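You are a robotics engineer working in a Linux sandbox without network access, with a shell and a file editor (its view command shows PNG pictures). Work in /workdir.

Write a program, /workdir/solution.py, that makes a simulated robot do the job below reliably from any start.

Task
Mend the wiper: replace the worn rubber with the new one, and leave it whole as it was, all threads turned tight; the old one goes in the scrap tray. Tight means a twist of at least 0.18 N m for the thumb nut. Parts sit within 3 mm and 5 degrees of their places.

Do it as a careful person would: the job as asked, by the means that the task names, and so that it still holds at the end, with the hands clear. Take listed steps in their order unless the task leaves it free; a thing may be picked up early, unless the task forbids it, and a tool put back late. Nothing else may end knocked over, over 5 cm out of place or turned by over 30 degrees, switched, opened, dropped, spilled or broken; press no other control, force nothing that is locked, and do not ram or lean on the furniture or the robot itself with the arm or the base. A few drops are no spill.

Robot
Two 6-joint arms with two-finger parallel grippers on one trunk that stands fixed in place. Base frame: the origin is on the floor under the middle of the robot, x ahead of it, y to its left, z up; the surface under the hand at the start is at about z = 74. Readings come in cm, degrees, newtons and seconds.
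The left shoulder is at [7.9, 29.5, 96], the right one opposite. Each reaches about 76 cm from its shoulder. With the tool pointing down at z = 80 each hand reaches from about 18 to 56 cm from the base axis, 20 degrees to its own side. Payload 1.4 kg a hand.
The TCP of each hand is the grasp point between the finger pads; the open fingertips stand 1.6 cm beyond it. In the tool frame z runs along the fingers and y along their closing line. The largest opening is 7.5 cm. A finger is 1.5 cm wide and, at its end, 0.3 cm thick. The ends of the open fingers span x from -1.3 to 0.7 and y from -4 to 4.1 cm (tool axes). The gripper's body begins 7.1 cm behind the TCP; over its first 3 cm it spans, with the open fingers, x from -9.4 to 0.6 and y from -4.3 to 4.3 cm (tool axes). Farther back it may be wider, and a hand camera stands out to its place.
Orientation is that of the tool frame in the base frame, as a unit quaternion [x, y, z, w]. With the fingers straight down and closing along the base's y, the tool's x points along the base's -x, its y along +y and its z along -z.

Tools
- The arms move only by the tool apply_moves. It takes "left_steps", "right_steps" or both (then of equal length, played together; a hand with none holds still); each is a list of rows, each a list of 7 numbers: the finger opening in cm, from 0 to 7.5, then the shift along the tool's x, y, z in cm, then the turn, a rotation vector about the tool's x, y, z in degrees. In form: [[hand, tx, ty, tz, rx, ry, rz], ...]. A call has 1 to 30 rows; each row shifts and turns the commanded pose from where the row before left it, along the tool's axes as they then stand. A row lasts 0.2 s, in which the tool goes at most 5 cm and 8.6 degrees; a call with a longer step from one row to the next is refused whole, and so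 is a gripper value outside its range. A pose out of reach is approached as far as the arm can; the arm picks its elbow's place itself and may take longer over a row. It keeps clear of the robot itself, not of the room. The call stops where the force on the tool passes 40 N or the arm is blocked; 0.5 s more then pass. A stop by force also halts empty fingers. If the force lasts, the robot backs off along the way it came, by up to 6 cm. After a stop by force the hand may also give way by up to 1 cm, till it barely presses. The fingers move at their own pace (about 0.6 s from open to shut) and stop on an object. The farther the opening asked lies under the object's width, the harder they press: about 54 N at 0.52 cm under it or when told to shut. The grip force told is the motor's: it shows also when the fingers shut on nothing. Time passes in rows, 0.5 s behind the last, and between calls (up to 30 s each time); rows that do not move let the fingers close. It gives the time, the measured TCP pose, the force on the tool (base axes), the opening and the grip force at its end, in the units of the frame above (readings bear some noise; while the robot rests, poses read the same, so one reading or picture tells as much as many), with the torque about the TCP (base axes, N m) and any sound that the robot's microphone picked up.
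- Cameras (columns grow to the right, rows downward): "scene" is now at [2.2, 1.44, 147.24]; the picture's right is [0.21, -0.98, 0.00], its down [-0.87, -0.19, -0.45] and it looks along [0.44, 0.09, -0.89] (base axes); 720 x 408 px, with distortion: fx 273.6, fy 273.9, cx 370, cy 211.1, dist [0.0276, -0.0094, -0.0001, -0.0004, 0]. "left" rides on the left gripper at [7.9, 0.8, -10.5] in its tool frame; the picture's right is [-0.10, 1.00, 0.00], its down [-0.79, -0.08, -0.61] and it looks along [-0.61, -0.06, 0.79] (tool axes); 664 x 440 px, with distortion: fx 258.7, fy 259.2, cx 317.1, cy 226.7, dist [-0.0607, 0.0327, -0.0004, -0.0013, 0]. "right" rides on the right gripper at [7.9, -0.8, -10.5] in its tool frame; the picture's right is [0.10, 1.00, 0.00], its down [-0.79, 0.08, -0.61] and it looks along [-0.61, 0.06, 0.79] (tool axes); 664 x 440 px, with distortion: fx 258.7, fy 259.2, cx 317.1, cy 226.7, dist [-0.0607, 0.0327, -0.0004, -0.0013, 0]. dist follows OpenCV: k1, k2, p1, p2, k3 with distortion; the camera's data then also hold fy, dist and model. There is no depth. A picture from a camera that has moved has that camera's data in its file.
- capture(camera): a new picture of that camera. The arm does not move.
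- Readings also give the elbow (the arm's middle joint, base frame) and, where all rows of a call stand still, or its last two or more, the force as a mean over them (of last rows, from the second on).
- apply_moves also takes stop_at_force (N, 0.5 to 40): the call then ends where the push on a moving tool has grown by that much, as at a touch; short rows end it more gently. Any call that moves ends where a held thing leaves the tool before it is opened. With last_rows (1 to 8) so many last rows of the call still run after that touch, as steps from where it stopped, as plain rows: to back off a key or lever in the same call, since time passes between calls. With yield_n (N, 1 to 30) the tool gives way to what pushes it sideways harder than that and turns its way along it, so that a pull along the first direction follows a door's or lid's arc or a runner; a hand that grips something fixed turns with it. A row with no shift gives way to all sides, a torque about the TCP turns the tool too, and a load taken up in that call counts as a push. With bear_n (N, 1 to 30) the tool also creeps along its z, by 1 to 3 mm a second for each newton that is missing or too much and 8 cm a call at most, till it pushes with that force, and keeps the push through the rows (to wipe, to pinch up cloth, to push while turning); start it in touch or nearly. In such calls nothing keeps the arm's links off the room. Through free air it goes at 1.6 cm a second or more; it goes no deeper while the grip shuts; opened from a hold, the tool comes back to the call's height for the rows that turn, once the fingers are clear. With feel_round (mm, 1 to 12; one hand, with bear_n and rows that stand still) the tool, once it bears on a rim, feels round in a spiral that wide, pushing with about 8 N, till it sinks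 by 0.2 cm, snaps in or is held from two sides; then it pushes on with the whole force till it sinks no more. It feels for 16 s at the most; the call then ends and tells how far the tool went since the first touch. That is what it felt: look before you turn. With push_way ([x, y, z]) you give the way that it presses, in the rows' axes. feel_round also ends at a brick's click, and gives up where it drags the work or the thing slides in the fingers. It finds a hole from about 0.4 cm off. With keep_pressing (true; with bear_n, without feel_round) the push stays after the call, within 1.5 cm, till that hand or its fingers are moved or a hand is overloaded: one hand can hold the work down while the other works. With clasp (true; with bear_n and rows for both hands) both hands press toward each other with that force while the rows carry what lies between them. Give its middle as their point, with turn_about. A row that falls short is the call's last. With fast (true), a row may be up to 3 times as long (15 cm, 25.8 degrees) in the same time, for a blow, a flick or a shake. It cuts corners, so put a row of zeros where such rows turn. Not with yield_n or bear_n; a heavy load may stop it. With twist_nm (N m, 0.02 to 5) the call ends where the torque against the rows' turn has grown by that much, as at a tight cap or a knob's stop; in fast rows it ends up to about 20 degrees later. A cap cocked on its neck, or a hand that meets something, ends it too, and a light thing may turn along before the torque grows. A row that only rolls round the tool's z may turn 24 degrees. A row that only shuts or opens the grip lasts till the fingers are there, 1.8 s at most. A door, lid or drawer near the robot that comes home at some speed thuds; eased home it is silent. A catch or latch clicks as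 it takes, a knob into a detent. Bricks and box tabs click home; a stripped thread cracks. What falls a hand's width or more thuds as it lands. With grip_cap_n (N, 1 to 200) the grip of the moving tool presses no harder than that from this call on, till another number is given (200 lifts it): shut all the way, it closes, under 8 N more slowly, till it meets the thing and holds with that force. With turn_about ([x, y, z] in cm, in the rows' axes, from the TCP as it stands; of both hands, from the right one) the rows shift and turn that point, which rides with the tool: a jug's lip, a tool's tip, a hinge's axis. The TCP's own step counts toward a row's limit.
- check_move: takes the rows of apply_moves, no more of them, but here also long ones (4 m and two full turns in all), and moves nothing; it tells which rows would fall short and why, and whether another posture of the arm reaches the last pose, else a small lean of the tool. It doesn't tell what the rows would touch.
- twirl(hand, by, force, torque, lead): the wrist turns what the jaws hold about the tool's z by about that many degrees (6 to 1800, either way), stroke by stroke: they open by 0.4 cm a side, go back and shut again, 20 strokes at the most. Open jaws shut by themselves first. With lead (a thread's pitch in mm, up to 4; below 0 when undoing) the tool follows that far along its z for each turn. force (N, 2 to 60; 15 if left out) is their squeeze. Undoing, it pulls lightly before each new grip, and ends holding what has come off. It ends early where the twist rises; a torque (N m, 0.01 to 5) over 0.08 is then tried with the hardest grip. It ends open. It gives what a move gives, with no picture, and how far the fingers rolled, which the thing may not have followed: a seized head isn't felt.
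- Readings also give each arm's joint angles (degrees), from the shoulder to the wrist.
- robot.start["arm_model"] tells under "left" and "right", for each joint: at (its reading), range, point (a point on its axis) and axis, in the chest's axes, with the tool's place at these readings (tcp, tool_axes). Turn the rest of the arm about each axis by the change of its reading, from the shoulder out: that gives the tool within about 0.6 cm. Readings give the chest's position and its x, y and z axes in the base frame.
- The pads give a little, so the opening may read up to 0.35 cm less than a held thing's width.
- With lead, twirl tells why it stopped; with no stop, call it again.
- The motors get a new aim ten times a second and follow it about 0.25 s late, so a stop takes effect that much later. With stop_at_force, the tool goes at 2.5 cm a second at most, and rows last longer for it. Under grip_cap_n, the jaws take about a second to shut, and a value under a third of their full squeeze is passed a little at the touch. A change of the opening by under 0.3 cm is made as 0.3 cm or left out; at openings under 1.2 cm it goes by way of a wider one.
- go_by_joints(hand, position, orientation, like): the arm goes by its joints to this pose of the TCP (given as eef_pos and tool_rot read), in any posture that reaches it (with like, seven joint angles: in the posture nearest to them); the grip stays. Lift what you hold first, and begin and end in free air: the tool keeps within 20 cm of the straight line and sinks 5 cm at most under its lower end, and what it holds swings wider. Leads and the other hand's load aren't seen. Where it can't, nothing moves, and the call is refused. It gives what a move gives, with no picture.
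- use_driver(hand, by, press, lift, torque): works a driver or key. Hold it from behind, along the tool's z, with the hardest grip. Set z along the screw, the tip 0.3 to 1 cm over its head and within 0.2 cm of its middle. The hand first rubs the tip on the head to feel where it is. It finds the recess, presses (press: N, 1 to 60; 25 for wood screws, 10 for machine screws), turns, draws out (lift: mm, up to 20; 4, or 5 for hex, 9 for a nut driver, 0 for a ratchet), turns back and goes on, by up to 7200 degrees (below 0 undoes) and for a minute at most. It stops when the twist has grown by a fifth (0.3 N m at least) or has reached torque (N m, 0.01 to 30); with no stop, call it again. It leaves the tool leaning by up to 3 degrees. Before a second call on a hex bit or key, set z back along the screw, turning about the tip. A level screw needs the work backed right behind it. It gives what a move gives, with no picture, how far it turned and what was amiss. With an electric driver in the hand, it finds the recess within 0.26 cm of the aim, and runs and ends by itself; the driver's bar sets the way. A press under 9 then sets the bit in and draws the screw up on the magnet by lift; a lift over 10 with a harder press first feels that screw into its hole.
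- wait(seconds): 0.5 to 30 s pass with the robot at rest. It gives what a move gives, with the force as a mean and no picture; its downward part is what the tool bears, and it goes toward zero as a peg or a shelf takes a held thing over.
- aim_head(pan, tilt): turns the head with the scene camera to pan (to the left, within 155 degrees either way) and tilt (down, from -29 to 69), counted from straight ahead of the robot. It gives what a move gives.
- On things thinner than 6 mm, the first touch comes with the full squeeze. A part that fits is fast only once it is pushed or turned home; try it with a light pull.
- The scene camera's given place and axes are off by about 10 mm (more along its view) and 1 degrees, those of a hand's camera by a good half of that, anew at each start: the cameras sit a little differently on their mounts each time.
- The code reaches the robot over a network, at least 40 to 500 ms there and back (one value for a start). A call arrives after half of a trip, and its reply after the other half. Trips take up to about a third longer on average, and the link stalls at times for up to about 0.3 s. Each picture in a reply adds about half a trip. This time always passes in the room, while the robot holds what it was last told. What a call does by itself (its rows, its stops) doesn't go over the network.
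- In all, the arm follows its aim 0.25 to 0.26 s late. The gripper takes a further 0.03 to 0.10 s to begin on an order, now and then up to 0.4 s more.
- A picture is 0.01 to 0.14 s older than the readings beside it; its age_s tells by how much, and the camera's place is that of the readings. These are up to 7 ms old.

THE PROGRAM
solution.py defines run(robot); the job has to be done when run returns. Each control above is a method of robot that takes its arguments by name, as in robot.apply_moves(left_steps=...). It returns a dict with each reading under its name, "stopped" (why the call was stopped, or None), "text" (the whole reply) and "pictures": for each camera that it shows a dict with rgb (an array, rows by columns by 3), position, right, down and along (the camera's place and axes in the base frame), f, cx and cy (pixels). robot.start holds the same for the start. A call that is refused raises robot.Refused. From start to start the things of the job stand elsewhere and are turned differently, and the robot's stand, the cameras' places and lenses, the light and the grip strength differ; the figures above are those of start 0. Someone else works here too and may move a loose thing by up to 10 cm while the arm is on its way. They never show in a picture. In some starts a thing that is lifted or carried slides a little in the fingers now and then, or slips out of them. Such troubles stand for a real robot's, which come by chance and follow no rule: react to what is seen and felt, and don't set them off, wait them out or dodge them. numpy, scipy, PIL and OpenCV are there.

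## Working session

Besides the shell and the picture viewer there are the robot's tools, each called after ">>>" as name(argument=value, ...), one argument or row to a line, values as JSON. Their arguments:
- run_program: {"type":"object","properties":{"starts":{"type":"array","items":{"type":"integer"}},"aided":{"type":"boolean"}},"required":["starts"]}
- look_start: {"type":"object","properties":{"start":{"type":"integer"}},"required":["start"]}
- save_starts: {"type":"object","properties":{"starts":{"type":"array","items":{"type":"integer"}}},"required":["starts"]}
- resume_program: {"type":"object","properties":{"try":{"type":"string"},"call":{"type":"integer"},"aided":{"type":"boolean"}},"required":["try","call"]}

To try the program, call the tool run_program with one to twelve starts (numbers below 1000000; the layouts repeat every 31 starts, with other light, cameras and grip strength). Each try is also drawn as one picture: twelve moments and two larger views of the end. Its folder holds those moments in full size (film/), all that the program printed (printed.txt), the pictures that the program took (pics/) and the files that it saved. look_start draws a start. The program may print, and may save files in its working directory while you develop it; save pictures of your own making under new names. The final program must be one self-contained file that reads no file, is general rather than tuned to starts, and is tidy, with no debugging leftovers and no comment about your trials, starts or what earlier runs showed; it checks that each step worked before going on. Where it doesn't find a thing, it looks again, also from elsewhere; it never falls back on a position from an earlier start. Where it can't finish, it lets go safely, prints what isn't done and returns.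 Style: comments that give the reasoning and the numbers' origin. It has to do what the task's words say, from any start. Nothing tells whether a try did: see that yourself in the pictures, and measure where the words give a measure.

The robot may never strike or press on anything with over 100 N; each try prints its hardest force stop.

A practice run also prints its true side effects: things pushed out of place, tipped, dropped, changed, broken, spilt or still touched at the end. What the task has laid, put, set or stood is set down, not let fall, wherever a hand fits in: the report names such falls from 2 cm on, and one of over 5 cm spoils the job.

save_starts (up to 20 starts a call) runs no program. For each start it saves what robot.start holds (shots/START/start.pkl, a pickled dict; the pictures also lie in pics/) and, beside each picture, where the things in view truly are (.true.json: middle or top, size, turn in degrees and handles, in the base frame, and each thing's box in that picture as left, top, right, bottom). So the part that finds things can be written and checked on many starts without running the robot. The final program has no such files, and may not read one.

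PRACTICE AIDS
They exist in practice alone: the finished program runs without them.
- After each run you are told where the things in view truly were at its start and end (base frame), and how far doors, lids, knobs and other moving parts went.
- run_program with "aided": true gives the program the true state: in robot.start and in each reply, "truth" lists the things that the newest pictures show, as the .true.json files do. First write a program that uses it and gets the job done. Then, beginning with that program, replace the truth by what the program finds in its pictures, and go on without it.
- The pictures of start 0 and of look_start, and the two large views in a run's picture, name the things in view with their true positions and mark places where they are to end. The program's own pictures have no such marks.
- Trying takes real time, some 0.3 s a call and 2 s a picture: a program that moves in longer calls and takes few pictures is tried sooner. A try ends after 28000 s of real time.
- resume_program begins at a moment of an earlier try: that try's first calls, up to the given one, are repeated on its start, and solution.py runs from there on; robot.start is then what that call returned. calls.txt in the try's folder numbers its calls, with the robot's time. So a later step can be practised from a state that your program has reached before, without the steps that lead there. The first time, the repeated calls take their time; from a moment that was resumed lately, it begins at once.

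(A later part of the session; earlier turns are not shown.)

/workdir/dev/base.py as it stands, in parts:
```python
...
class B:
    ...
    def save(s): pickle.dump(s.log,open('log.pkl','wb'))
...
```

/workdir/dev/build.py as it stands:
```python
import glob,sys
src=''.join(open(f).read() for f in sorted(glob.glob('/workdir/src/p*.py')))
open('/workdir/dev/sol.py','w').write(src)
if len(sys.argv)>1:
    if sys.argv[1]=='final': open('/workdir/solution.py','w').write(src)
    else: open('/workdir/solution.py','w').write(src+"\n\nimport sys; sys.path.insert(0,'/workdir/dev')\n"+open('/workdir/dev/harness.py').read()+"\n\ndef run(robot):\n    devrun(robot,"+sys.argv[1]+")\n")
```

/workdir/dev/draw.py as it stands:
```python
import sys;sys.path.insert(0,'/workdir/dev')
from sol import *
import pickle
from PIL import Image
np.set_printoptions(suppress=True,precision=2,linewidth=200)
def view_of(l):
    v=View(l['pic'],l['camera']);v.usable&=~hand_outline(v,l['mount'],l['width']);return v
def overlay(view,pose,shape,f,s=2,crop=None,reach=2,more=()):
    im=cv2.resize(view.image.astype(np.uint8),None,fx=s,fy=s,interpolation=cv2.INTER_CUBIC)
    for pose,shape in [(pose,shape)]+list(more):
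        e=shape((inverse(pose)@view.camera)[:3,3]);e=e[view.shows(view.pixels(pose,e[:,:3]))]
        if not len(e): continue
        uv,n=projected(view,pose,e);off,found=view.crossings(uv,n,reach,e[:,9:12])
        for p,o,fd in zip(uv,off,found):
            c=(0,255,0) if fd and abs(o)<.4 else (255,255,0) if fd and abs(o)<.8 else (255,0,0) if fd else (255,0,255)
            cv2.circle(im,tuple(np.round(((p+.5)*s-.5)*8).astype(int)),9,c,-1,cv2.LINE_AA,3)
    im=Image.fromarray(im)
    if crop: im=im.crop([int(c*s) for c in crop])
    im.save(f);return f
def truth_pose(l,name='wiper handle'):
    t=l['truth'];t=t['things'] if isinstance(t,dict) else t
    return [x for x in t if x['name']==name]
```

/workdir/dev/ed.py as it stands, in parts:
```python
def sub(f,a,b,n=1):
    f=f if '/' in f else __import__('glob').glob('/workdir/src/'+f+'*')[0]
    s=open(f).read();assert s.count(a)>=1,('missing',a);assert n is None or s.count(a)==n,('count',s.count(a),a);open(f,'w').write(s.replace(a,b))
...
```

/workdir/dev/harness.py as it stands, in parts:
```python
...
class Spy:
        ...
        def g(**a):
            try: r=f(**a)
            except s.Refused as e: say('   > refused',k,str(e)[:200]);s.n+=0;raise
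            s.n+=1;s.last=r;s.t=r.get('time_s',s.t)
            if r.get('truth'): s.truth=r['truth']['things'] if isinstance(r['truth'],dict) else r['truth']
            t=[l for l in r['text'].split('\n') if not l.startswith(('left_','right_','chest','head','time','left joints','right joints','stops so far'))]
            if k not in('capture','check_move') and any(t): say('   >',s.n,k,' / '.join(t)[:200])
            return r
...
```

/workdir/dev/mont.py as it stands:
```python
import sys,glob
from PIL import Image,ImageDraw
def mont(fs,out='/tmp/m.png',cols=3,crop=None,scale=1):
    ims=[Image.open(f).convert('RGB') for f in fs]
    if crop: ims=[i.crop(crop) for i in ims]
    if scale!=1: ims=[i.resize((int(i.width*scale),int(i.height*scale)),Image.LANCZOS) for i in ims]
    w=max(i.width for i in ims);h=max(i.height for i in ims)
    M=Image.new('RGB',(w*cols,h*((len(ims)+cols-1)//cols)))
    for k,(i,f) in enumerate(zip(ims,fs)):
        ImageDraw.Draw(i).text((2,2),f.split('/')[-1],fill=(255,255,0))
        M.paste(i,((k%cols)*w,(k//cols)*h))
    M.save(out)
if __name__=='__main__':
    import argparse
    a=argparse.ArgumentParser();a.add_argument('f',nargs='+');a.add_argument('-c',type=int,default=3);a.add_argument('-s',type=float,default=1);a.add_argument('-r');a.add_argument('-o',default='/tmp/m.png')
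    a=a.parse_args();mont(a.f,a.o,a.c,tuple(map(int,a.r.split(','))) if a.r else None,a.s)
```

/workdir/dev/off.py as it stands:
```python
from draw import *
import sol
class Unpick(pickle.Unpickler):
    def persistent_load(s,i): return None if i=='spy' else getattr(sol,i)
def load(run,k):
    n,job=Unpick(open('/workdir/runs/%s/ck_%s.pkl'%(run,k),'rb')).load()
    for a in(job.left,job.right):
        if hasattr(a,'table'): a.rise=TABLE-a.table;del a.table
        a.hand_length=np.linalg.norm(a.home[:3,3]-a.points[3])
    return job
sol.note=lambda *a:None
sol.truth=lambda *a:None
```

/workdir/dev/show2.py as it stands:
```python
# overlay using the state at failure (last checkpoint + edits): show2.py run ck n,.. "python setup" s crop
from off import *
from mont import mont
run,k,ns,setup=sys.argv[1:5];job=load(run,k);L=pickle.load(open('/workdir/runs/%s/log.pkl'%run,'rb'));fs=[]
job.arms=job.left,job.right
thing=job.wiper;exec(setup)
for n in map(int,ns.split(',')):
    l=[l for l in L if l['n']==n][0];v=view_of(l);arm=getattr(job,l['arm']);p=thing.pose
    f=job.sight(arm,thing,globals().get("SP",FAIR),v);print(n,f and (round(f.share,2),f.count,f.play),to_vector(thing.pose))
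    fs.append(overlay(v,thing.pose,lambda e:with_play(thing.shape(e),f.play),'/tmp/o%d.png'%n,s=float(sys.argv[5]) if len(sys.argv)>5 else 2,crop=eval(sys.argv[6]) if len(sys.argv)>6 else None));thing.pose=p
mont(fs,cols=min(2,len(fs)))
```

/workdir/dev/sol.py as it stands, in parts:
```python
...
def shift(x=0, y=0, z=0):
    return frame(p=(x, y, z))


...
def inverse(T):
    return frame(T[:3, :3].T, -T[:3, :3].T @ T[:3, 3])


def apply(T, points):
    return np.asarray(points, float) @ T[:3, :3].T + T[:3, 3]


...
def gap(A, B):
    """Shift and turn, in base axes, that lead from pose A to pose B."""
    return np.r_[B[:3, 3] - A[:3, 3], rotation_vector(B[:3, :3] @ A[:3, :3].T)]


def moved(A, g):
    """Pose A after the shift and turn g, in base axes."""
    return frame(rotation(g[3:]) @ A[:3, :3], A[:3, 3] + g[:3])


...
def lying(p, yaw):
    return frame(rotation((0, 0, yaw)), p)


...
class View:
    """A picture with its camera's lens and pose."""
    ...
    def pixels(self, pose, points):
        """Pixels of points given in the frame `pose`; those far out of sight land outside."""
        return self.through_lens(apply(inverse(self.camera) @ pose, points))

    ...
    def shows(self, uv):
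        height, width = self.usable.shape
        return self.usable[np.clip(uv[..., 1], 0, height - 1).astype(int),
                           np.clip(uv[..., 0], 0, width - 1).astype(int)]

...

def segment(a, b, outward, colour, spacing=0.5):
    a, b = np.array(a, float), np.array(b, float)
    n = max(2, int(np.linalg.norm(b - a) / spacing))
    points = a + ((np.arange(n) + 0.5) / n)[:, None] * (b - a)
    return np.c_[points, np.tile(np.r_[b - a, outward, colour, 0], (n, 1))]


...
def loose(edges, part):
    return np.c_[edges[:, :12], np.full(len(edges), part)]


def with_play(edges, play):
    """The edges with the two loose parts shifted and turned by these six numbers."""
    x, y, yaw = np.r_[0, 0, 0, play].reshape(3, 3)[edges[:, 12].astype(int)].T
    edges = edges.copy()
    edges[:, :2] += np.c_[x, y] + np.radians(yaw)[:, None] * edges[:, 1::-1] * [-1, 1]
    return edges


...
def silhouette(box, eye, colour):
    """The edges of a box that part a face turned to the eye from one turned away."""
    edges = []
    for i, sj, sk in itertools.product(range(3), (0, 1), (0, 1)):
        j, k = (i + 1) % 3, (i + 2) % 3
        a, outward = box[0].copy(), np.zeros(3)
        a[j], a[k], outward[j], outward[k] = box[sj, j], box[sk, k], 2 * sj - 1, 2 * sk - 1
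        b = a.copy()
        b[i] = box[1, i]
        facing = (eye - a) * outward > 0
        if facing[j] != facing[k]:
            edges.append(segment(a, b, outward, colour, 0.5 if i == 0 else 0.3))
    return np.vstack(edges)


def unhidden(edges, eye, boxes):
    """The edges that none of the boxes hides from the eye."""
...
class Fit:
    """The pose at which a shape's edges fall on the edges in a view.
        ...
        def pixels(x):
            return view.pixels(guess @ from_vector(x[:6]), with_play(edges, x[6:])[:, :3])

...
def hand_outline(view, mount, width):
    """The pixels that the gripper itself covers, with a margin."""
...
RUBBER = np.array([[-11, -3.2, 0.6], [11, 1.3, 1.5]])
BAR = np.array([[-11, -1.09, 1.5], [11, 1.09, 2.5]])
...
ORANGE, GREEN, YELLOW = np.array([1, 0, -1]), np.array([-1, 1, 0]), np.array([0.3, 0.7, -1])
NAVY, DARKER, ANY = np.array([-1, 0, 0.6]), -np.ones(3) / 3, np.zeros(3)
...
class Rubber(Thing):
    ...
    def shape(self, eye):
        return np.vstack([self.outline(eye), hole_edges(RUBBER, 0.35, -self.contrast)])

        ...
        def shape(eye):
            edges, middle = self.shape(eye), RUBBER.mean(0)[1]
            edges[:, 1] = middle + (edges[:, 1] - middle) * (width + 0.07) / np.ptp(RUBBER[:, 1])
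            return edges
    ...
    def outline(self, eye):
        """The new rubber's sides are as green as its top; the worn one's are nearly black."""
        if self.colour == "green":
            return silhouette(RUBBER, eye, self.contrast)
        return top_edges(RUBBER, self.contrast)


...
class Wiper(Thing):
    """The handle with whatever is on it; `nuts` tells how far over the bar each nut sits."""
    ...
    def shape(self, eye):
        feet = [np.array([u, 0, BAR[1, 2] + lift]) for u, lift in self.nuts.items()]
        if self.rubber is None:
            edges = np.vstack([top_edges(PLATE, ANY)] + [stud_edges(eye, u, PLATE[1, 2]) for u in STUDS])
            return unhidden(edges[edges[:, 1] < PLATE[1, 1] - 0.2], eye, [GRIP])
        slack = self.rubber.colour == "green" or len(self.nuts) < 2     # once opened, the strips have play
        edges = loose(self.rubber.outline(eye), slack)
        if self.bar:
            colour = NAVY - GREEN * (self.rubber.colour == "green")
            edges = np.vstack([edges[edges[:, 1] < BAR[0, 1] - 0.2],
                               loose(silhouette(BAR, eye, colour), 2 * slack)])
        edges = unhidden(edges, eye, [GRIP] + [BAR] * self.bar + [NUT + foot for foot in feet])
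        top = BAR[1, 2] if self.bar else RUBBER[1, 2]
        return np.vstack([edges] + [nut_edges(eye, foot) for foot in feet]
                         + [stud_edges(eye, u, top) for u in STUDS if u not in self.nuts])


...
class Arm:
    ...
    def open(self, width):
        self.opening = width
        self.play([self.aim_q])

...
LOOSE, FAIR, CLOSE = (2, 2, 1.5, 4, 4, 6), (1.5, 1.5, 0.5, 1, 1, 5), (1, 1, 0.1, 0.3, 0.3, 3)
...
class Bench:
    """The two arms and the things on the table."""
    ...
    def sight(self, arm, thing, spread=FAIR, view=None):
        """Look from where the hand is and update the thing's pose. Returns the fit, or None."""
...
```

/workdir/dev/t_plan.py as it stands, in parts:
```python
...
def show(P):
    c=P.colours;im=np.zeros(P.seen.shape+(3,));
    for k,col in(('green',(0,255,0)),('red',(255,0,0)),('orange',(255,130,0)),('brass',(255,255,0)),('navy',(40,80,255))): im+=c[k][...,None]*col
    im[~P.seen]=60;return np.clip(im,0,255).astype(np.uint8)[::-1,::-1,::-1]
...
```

```bash
cd /workdir && python3 dev/build.py; cd dev && python3 show2.py 051_start3 5 239,241,243,281 "" 1.2 && grep -E "T;|cal|mount" ../runs/051_start3/notes.txt | cut -c1-220; cp /tmp/m.png /tmp/m1.png;  python3 show2.py 051_start12 13 673,676 "thing.pose=shift(0,2,0)@thing.pose" 1.2
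```

```text
239 (np.float64(0.59), np.int64(94), array([-0.01,  0.03,  0.4 ,  0.01,  0.  , -0.24])) [ 27.81   0.66  74.79   0.45   0.3  -89.17]
241 (np.float64(0.67), np.int64(102), array([ 0.01,  0.07, -0.01, -0.  , -0.07, -0.01])) [ 27.91   3.88  75.57  -0.01  -0.65 -88.18]
243 (np.float64(0.72), np.int64(120), array([ 0.  ,  0.11, -0.11,  0.02, -0.01, -0.12])) [ 28.07   0.61  75.31   0.01  -1.23 -88.3 ]
281 (np.float64(0.61), np.int64(119), array([-0.02,  0.02, -0.14, -0.  , -0.02,  0.31])) [ 27.98   0.76  75.11   1.55   0.54 -88.6 ]
7|9 mount [np.float64(0.82), np.float64(0.85), np.float64(0.79)]
10|12 mount [np.float64(0.9)]
24|33 cal [-0.   -0.14  1.2   1.38  0.64  1.91 -0.01 -1.41 -0.97 -1.96] [0.   0.02 0.06 0.32 0.36 0.08]
   T; wiper [41.7, -9.3, 75.8] y-52 t0; new r [50.1, -38.6, 75.0] y51 t0; scrap [51.4, 15.1, 75.1] y-90 t0; spare [52.3, -33.4, 74.3] y-90 t0
   T; wiper [32.8, -0.4, 75.8] y-87 t0; new r [50.1, -38.6, 75.0] y51 t0; scrap [51.4, 15.1, 75.1] y-90 t0; spare [52.3, -33.4, 74.3] y-90 t0
66|92 cal [-0.    0.33  0.98  1.46  0.4   1.11  0.17  0.01 -0.07  0.64] [0.05 0.12 0.07 0.31 0.21 0.12]
   T; wiper [32.6, -0.4, 75.8] y-88 t0; thumb [29.4, 5.5, 77.2] y-88 t0; thumb [29.4, -16.9, 74.7] y99 t0
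165|296 cal [ 0.    0.42  0.56  3.    0.31 -1.66  0.08 -1.15  2.14 -1.7 ] [0.04 0.08 0.08 0.44 0.19 0.16]
   T; wiper [32.5, 0.2, 75.8] y-88 t0; thumb [29.6, 16.7, 74.7] y127 t0; thumb [29.4, -16.9, 74.7] y99 t0
673 (np.float64(0.9), np.int64(160), array([-0.03,  0.06, -0.08,  0.05, -0.01,  0.11])) [ 31.71   0.21  74.04   0.24  -0.3  -90.58]
676 None [ 31.75   2.23  74.     0.09  -0.2  -90.46]Traceback (most recent call last):
  File "/workdir/dev/show2.py", line 10, in <module>
    fs.append(overlay(v,thing.pose,lambda e:with_play(thing.shape(e),f.play),'/tmp/o%d.png'%n,s=float(sys.argv[5]) if len(sys.argv)>5 else 2,crop=eval(sys.argv[6]) if len(sys.argv)>6 else None));thing.pose=p
              ~~~~~~~^^^^^^^^^^^^^^^^^^^^^^^^^^^^^^^^^^^^^^^^^^^^^^^^^^^^^^^^^^^^^^^^^^^^^^^^^^^^^^^^^^^^^^^^^^^^^^^^^^^^^^^^^^^^^^^^^^^^^^^^^^^^^^^^^^^^^^^^^^^^^^^^^^^^^^^^^^^^^^^^^^^^^^^^^^^^
  File "/workdir/dev/draw.py", line 11, in overlay
    e=shape((inverse(pose)@view.camera)[:3,3]);e=e[view.shows(view.pixels(pose,e[:,:3]))]
  File "/workdir/dev/show2.py", line 10, in <lambda>
    fs.append(overlay(v,thing.pose,lambda e:with_play(thing.shape(e),f.play),'/tmp/o%d.png'%n,s=float(sys.argv[5]) if len(sys.argv)>5 else 2,crop=eval(sys.argv[6]) if len(sys.argv)>6 else None));thing.pose=p
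                                                                     ^^^^^^
AttributeError: 'NoneType' object has no attribute 'play'
```

View /tmp/m1.png

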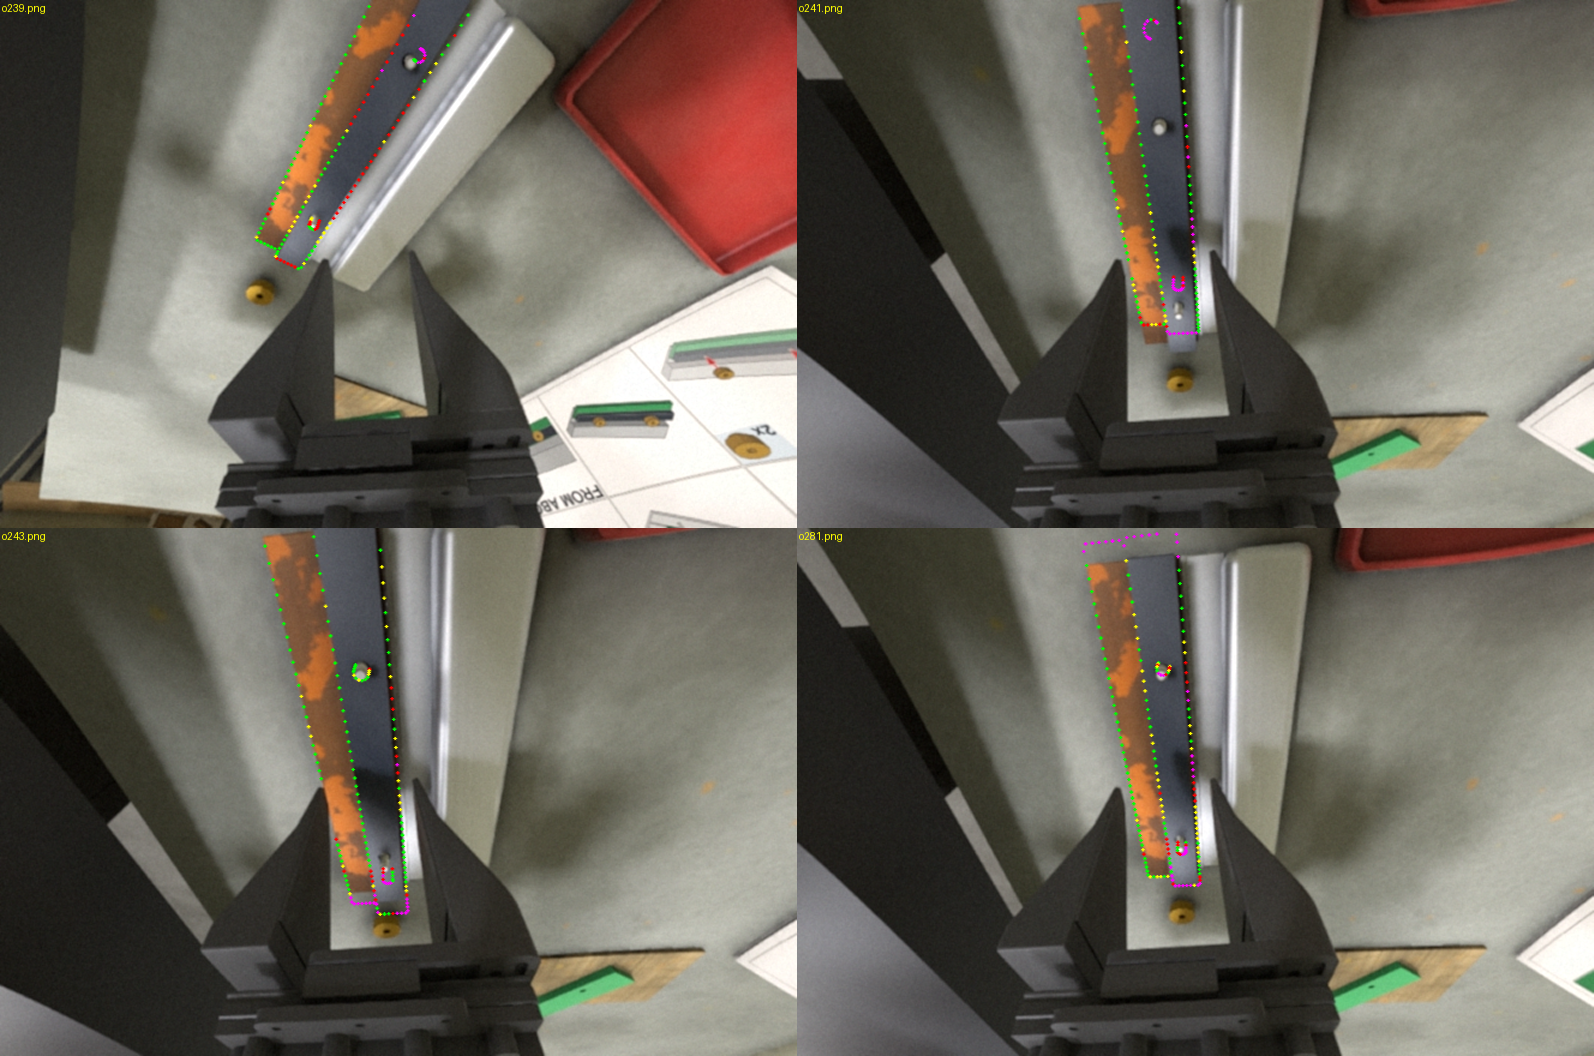

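View /tmp/m.png

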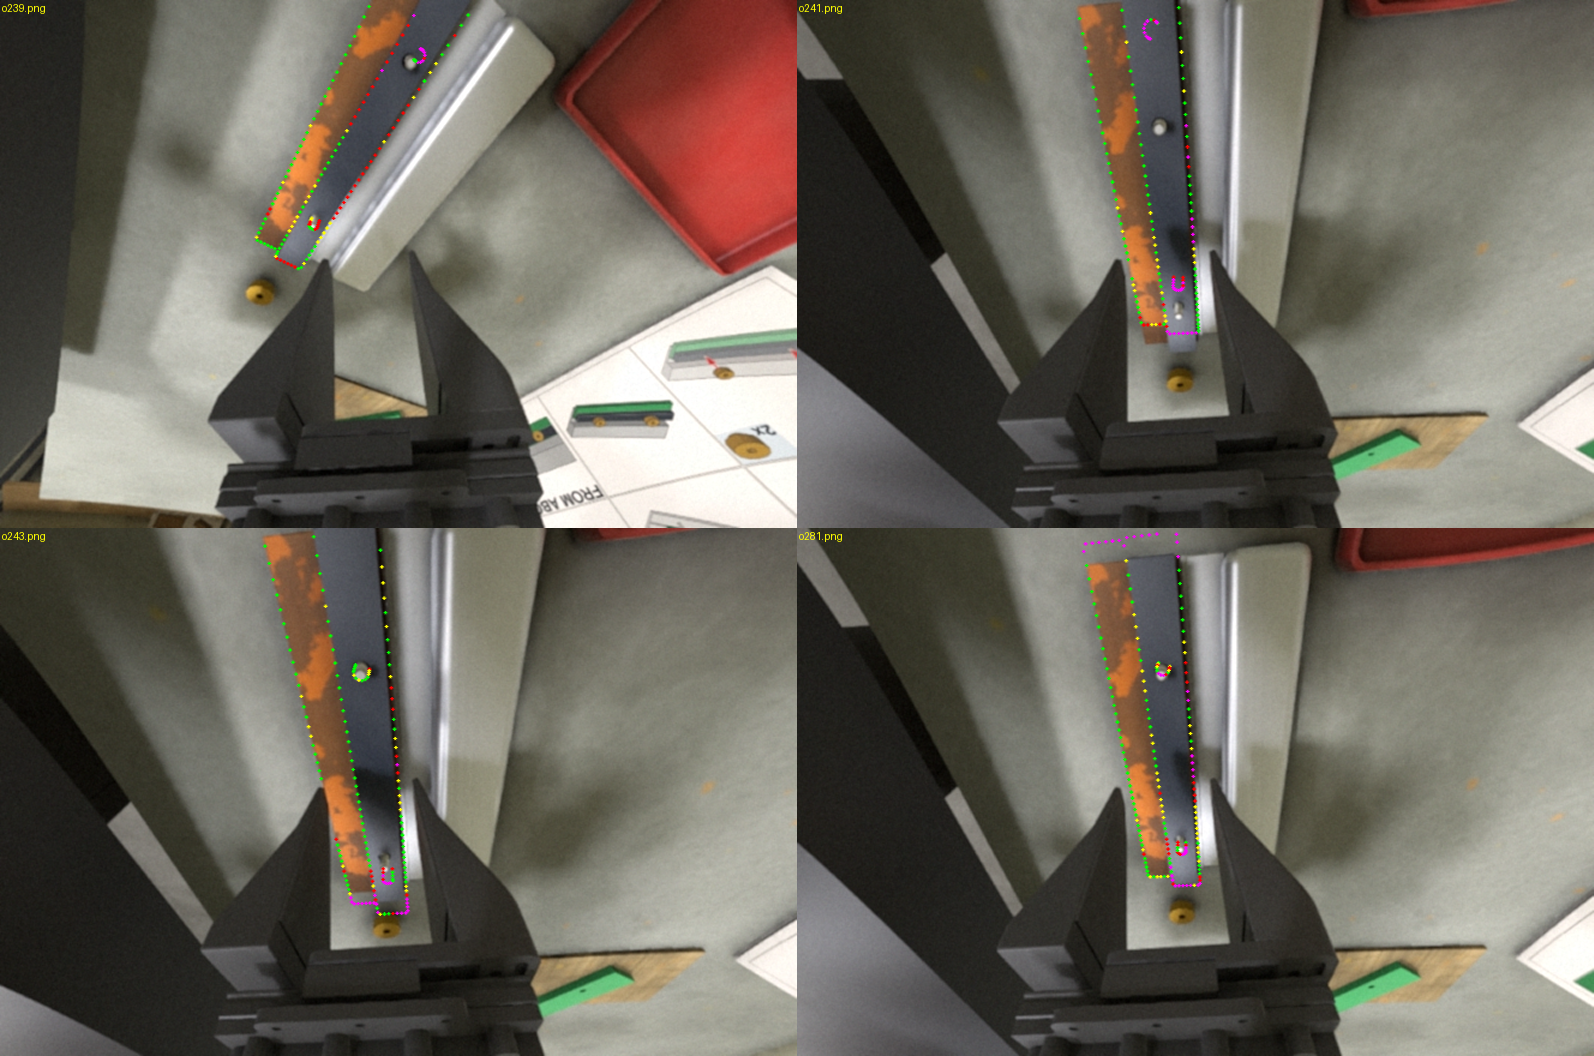

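```bash
cd /workdir/dev && cat > /tmp/v.py <<'E'
import sys;sys.path.insert(0,'/workdir/dev')
from off import *
from mont import mont
def pic(run,n,crop,s,f):
    L=pickle.load(open('/workdir/runs/%s/log.pkl'%run,'rb'));l=[l for l in L if l['n']==n][0]
    im=Image.fromarray(l['pic']['rgb']).crop(crop);im.resize((int(im.width*s),int(im.height*s)),Image.BICUBIC).save(f);return f
mont([pic('051_start3',241,(220,0,400,160),4,'/tmp/a.png'),pic('051_start12',676,(0,0,664,440),1.3,'/tmp/b.png')],cols=2)
E
python3 /tmp/v.py
```

```text
(no output)
```

View /tmp/m.png

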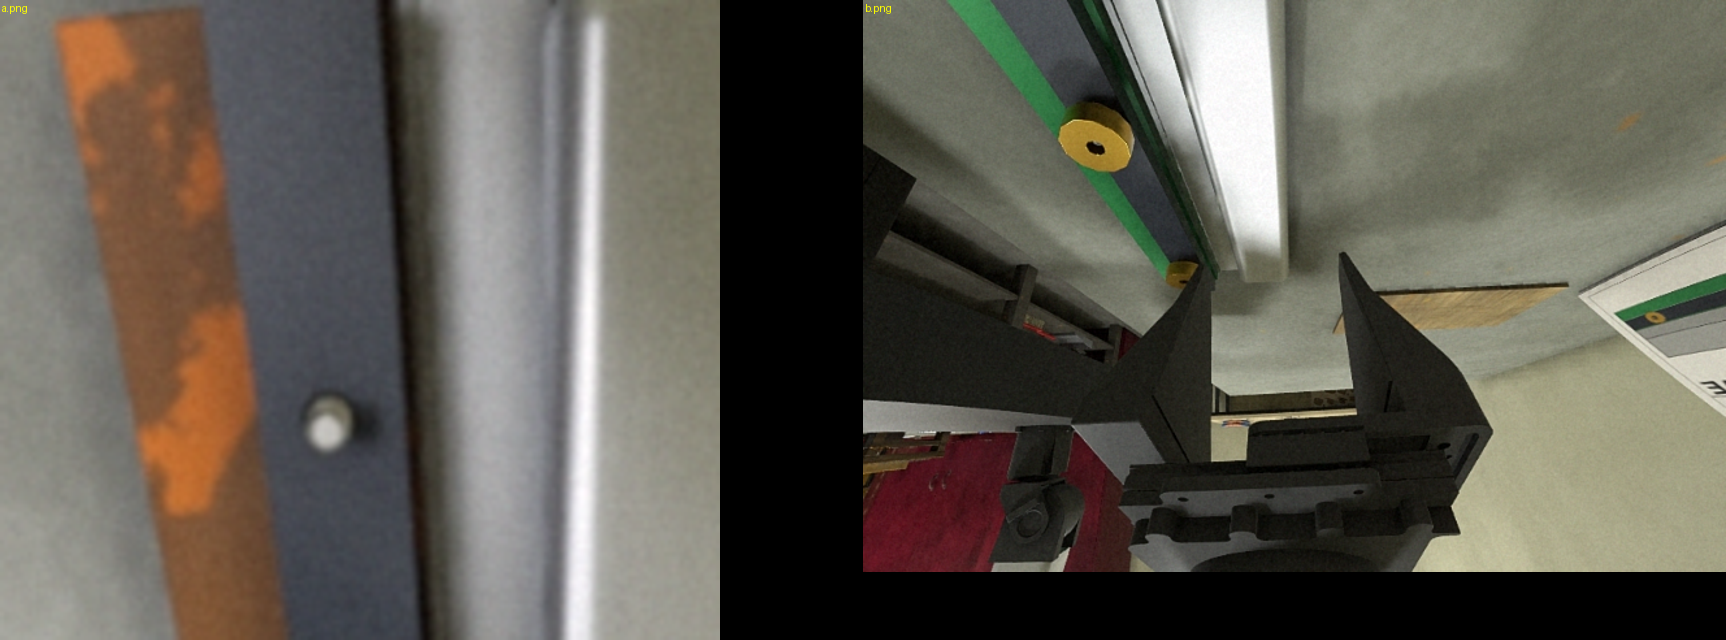

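```bash
cd /workdir && cat dev/ed.py && cp dev/sol.py /tmp/sol_old.py && python3 - <<'E'
import sys;sys.path.insert(0,'dev')
from ed import *
help(sub) if 0 else None
E
python3 - <<'E'
import pickle
L=pickle.load(open('/workdir/runs/051_start3/log.pkl','rb'))
l=L[30];t=l['truth'];t=t['things'] if isinstance(t,dict) else t
for x in t: print(x)
print(len(L))
E
```

```text
def sub(f,a,b,n=1):
    f=f if '/' in f else __import__('glob').glob('/workdir/src/'+f+'*')[0]
    s=open(f).read();assert s.count(a)>=1,('missing',a);assert n is None or s.count(a)==n,('count',s.count(a),a);open(f,'w').write(s.replace(a,b))
def between(f,a,b,new):
    f=f if '/' in f else __import__('glob').glob('/workdir/src/'+f+'*')[0]
    s=open(f).read();i=s.index(a);j=s.index(b,i+1) if b else len(s);open(f,'w').write(s[:i]+new+s[j:])
{'name': 'wiper handle', 'centre': [32.6, -0.4, 75.8], 'size': [22.0, 9.2, 3.6], 'yaw': -88.0, 'tilt': 0, 'foot_top_z': [74.0, 77.6]}
{'name': 'new rubber', 'centre': [50.1, -38.6, 75.0], 'size': [22.0, 4.5, 0.9], 'yaw': 51.0, 'tilt': 0, 'foot_top_z': [74.6, 75.5]}
{'name': 'clamp bar', 'centre': [29.6, -0.5, 76.0], 'size': [22.0, 2.2, 1.0], 'yaw': -88.0, 'tilt': 0, 'foot_top_z': [75.5, 76.5]}
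{'name': 'thumb nut', 'centre': [29.4, 5.5, 77.2], 'size': [2.6, 2.6, 1.5], 'yaw': -88.0, 'tilt': 0, 'foot_top_z': [76.5, 78.0]}
{'name': 'thumb nut', 'centre': [29.3, -16.9, 75.8], 'size': [2.6, 2.6, 1.5], 'yaw': 99.0, 'tilt': 1, 'foot_top_z': [75.0, 76.5]}
{'name': 'worn rubber', 'centre': [28.7, -0.5, 75.0], 'size': [22.0, 4.5, 0.9], 'yaw': -88.0, 'tilt': 0, 'foot_top_z': [74.6, 75.5]}
{'name': 'scrap', 'top': [51.4, 15.1, 74.4], 'size': [9.4, 25.4], 'yaw': -90.0}
{'name': 'spare rubber board', 'centre': [52.3, -33.4, 74.3], 'size': [14.0, 25.0, 0.6], 'yaw': -90.0, 'tilt': 0, 'foot_top_z': [74.0, 74.6]}
{'name': 'scrap tray', 'centre': [51.4, 15.1, 75.1], 'size': [10.0, 26.0, 2.2], 'yaw': -90.0, 'tilt': 0, 'foot_top_z': [74.0, 76.2]}
74
```

```bash
cd /workdir && cat > dev/bench.py <<'E'
# offline test of the wiper's sighting on logged pictures: bench.py module runs...
import sys,glob,pickle,importlib.util,numpy as np
np.set_printoptions(suppress=True,precision=2,linewidth=200)
spec=importlib.util.spec_from_file_location('m',sys.argv[1]);S=importlib.util.module_from_spec(spec);spec.loader.exec_module(S)
S.note=S.truth=lambda *a:None
def state(l):
    t=l['truth'];t=t['things'] if isinstance(t,dict) else t
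    if not t: return None
    h=[x for x in t if x['name']=='wiper handle']
    if not h: return None
    h=h[0];P=S.lying((*h['centre'][:2],74),h['yaw'])@S.shift(0,-3.0)
    job=S.Bench.__new__(S.Bench);worn,new=S.Rubber("worn rubber","orange",S.ORANGE),S.Rubber("new rubber","green",S.GREEN)
    w=S.Wiper(None);w.bar=False;w.nuts={};held=False
    for x in t:
        if 'centre' not in x: continue
        p=S.apply(S.inverse(P),x['centre'])
        if x['name']=='worn rubber' and np.abs(p-[0,-.95,1.05]).max()<.5: w.rubber=worn
        elif x['name']=='new rubber' and np.abs(p-[0,-.95,1.05]).max()<.5: w.rubber=new
        elif x['name']=='clamp bar' and np.abs(p-[0,0,2]).max()<.5: w.bar=True
        elif x['name']=='thumb nut' and abs(abs(p[0])-6)<.5 and abs(p[1])<.5 and p[2]<4: w.nuts[6 if p[0]>0 else -6]=max(0,p[2]-3.25)
        elif x['name'] in('worn rubber','new rubber','clamp bar','thumb nut') and p[2]>1.5: held=True
    if held or (w.bar and w.rubber is None): return None
    job.twins=lambda t:[];return job,w,P
rows=[]
for run in sys.argv[2:]:
    L=pickle.load(open(run+'/log.pkl','rb'));R=[]
    for l in L:
        if not(isinstance(l['stage'],int) and l['stage']>=5): continue
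        s=state(l)
        if not s: continue
        job,w,P=s
        v=S.View(l['pic'],l['camera']);v.usable&=~S.hand_outline(v,l['mount'],l['width'])
        if np.linalg.norm(P[:2,3]-[31,0])>5: continue
        e=w.shape((S.inverse(P)@v.camera)[:3,3])
        hand=(l['camera']@S.inverse(l['mount']))[:3,3]
        if v.shows(v.pixels(P,e[:,:3])).mean()<.45 or np.linalg.norm(hand[:2]-P[:2,3])>16: continue
        R.append((l,job,w,P,v))
    for arm in('left','right'):
        A=[r for r in R if r[0]['arm']==arm];offs=[]
        for l,job,w,P,v in A:
            if not w.bar: continue
            w.pose=P;f=job.sight(None,w,S.FAIR,v)
            if f and f.share>.7: offs.append(S.gap(P,f.pose))
        if not offs: continue
        o=np.median(offs,0)*[1,1,0,0,0,1];rng=np.random.default_rng(0)
        for l,job,w,P,v in A:
            G=S.moved(P,o);w.pose=S.moved(G,rng.normal(size=6)*[.3,.3,.1,0,0,.5]);S.SEEN=0
            f=job.sight(None,w,S.FAIR,v);g=S.gap(G,f.pose)
            key='%s %s n%d'%(w.rubber.colour if w.rubber else 'none','bar' if w.bar else '-',len(w.nuts))
            rows.append((key,run.split('/')[-1],l['n'],f.share,g))
for key in sorted({r[0] for r in rows}):
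    X=[r for r in rows if r[0]==key];sh=np.array([r[3] for r in X]);g=np.array([r[4] for r in X])
    print('%-16s %3d share min %.2f p10 %.2f med %.2f'%(key,len(X),sh.min(),np.percentile(sh,10),np.median(sh)),'zmean %.2f'%g[:,2].mean(),'rms',np.sqrt((g**2).mean(0)))
bad=sorted(rows,key=lambda r:r[3]-np.abs(r[4][:3]).max()/3)[:8]
for r in bad: print(r[0],r[1],r[2],'%.2f'%r[3],r[4])
E
python3 - <<'E'
import sys;sys.path.insert(0,'/workdir/dev')
from ed import *
sub('p2','''            colour = NAVY - GREEN * (self.rubber.colour == "green")
            edges = np.vstack([edges[edges[:, 1] < BAR[0, 1] - 0.2],
                               loose(silhouette(BAR, eye, colour), 2 * slack)])
''','''            # Behind the bar, 2 mm of rubber lie in its shade: unless hidden, they make the outline.
            bar = silhouette(BAR, eye, NAVY - GREEN * (self.rubber.colour == "green"))
            back = silhouette(RUBBER, eye, DARKER)
            back = unhidden(back[back[:, 1] > RUBBER[1, 1] - 0.01], eye, [BAR])
            if len(back) > 10:
                bar = bar[bar[:, 1] < BAR[1, 1] - 0.01]
            edges = np.vstack([edges[edges[:, 1] < BAR[0, 1] - 0.2], loose(back, slack), loose(bar, 2 * slack)])
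''')
E
python3 dev/build.py; cp dev/sol.py /tmp/sol_a.py
sed -e 's/def segment(a, b, outward, colour, spacing=0.5)/def segment(a, b, outward, colour, spacing=1.0)/; s/colour, 0.5 if i == 0 else 0.3/colour, 1.0 if i == 0 else 0.3/' /tmp/sol_a.py > /tmp/sol_b.py
time (for m in old a; do python3 dev/bench.py /tmp/sol_$m.py runs/051_* > /tmp/b_$m.txt & done; wait);  python3 dev/bench.py /tmp/sol_b.py runs/051_* > /tmp/b_b.txt; tail -n 30 /tmp/b_*.txt
```

```text
==> /tmp/b_a.txt <==
green - n0         6 share min 0.85 p10 0.88 med 0.95 zmean 0.04 rms [0.06 0.14 0.08 0.33 0.27 0.55]
green bar n0       6 share min 0.78 p10 0.82 med 0.94 zmean 0.08 rms [0.07 0.12 0.12 0.24 0.26 0.27]
green bar n1      32 share min 0.72 p10 0.86 med 0.92 zmean -0.01 rms [0.07 0.05 0.08 0.24 0.33 0.36]
green bar n2      66 share min 0.46 p10 0.86 med 0.93 zmean -0.00 rms [0.13 0.33 0.11 0.41 0.31 0.34]
none - n0          6 share min 0.78 p10 0.79 med 0.81 zmean -0.05 rms [0.1  0.17 0.06 0.23 0.14 0.22]
orange - n0        9 share min 0.87 p10 0.90 med 0.96 zmean 0.03 rms [0.05 0.19 0.06 0.27 0.11 0.23]
orange bar n0     27 share min 0.62 p10 0.74 med 0.85 zmean 0.16 rms [0.1  0.64 0.25 0.32 0.13 0.33]
green bar n2 051_start12 683 0.46 [ 0.16  2.18  0.1  -0.65  0.13  0.33]
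orange bar n0 051_start3 270 0.73 [-0.01  2.28  0.33  0.37 -0.12 -0.41]
orange bar n0 051_start3 243 0.74 [ 0.03  2.27  0.12 -0.41  0.08 -0.06]
green bar n2 051_start21 676 0.47 [-0.76 -0.68 -0.11 -0.26  0.11  0.76]
green bar n2 051_start18 662 0.62 [ 0.04  0.81 -0.05 -0.09 -0.14  0.43]
orange bar n0 051_start3 295 0.80 [ 0.25  0.5   0.9   0.3  -0.29 -0.66]
green bar n2 051_start12 629 0.69 [-0.03  0.46  0.03 -0.18  0.06  0.09]
orange bar n0 051_start3 266 0.62 [ 0.19  0.11  0.25  0.27 -0.05 -0.72]

==> /tmp/b_b.txt <==
green - n0         6 share min 0.78 p10 0.82 med 0.93 zmean 0.04 rms [0.06 0.16 0.08 0.4  0.26 0.57]
green bar n0       6 share min 0.75 p10 0.77 med 0.92 zmean 0.06 rms [0.07 0.13 0.11 0.26 0.25 0.33]
green bar n1      32 share min 0.83 p10 0.84 med 0.91 zmean 0.00 rms [0.07 0.06 0.07 0.21 0.21 0.35]
green bar n2      65 share min 0.41 p10 0.78 med 0.92 zmean -0.02 rms [0.13 0.39 0.12 0.35 0.25 0.32]
none - n0          6 share min 0.73 p10 0.75 med 0.78 zmean -0.05 rms [0.09 0.17 0.06 0.24 0.12 0.24]
orange - n0        9 share min 0.82 p10 0.87 med 0.96 zmean 0.03 rms [0.04 0.19 0.06 0.28 0.11 0.27]
orange bar n0     27 share min 0.62 p10 0.71 med 0.84 zmean 0.10 rms [0.1  0.66 0.16 0.3  0.11 0.29]
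green bar n2 051_start12 683 0.41 [ 0.17  2.44  0.17  0.1  -0.07  0.39]
orange bar n0 051_start3 243 0.62 [ 0.03  2.36  0.13 -0.29 -0.03 -0.04]
orange bar n0 051_start3 270 0.63 [-0.03  2.28  0.26  0.22 -0.13 -0.3 ]
green bar n2 051_start12 629 0.56 [-0.08  1.33  0.09  0.08 -0.08  0.03]
green bar n2 051_start21 676 0.50 [-0.71 -0.69 -0.11 -0.28  0.11  0.44]
green bar n2 051_start18 662 0.54 [ 0.05  0.82 -0.09  0.01 -0.07  0.41]
orange bar n0 051_start3 241 0.66 [-0.01  0.64  0.35 -0.7   0.05  0.37]
green bar n2 051_start12 676 0.61 [ 0.24  0.28  0.29 -0.34 -0.44  0.29]

==> /tmp/b_old.txt <==
green - n0         6 share min 0.85 p10 0.88 med 0.95 zmean 0.04 rms [0.06 0.14 0.08 0.32 0.28 0.6 ]
green bar n0       6 share min 0.76 p10 0.78 med 0.85 zmean 0.02 rms [0.08 0.15 0.14 0.31 0.31 0.3 ]
green bar n1      32 share min 0.77 p10 0.78 med 0.81 zmean 0.02 rms [0.07 0.08 0.13 0.21 0.22 0.42]
green bar n2      66 share min 0.47 p10 0.76 med 0.92 zmean 0.02 rms [0.12 0.39 0.06 0.39 0.27 0.3 ]
none - n0          6 share min 0.78 p10 0.79 med 0.81 zmean -0.05 rms [0.1  0.17 0.06 0.24 0.14 0.23]
orange - n0        9 share min 0.86 p10 0.90 med 0.96 zmean 0.03 rms [0.05 0.18 0.06 0.27 0.11 0.29]
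orange bar n0     27 share min 0.54 p10 0.64 med 0.75 zmean 0.26 rms [0.1  0.87 0.44 0.26 0.27 0.3 ]
orange bar n0 051_start3 243 0.54 [ 0.04  2.93  0.82  0.04 -0.13  0.01]
orange bar n0 051_start3 270 0.61 [ 0.03  3.08  1.   -0.07 -0.6   0.17]
green bar n2 051_start12 683 0.47 [ 0.18  2.48  0.09 -0.28 -0.08 -0.13]
green bar n2 051_start12 629 0.70 [-0.06  1.47  0.11  0.15 -0.06  0.09]
green bar n2 051_start21 676 0.52 [-0.72 -0.69 -0.11 -0.28  0.07  0.45]
orange bar n0 051_start3 289 0.66 [ 0.01  0.79  1.09  0.2  -0.75  0.25]
green bar n2 051_start18 662 0.62 [ 0.04  0.82 -0.05 -0.09 -0.14  0.45]
orange bar n0 051_start3 241 0.72 [ 0.    0.73  1.02  0.21 -0.7   0.43]
real	1m31.537s
user	2m42.582s
sys	0m1.612s
```

```bash
cd /workdir && cat >> dev/bench.py <<'E'
pickle.dump(SHOW,open('/tmp/show.pkl','wb'))
E
python3 - <<'E'
import sys;sys.path.insert(0,'/workdir/dev')
from ed import *
sub('/workdir/dev/bench.py',"rows=[]\n","rows=[];SHOW={}\n")
sub('/workdir/dev/bench.py',"            rows.append(","            SHOW[run.split('/')[-1],l['n']]=(G,f.pose,w.rubber and w.rubber.colour,w.bar,w.nuts)\n            rows.append(")
E
python3 dev/bench.py /tmp/sol_a.py runs/051_* >/dev/null; cat > dev/show3.py <<'E'
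from off import *
from mont import mont
SH=pickle.load(open('/tmp/show.pkl','rb'));fs=[]
for a in sys.argv[1:]:
    run,n=a.split(':');n=int(n);G,F,col,bar,nuts=SH[run,n]
    l=[l for l in pickle.load(open('/workdir/runs/%s/log.pkl'%run,'rb')) if l['n']==n][0];v=view_of(l)
    w=Wiper(col and Rubber('',col,ORANGE if col=='orange' else GREEN));w.bar=bar;w.nuts=nuts
    f=Fit(v,w.shape,G,FAIR);print(a,'%.2f %d'%(f.share,f.count),gap(G,f.pose),f.play)
    fs.append(overlay(v,f.pose,lambda e:with_play(w.shape(e),f.play),'/tmp/o%d.png'%n,s=1.6,crop=(50,0,530,330)))
mont(fs,cols=2)
E
cd dev; python3 show3.py 051_start3:243 051_start12:683 051_start21:676 051_start18:662
```

```text
051_start3:243 0.83 140 [ 0.09  0.04  0.11 -0.18  0.14 -0.32] [ 0.03  0.    0.17 -0.   -0.02  0.16]
051_start12:683 0.85 131 [-0.02 -0.33 -0.08 -0.3  -0.68 -0.15] [-0.    0.02 -0.08 -0.   -0.03  0.16]
051_start21:676 0.66 93 [-0.45 -0.32 -0.09 -1.04 -0.37  0.26] [-0.01  0.11  0.57 -0.03 -0.03 -0.24]
051_start18:662 0.91 106 [-0.02 -0.01 -0.02 -0.44 -0.33  0.43] [ 0.    0.06 -0.13  0.02 -0.01 -0.14]
```

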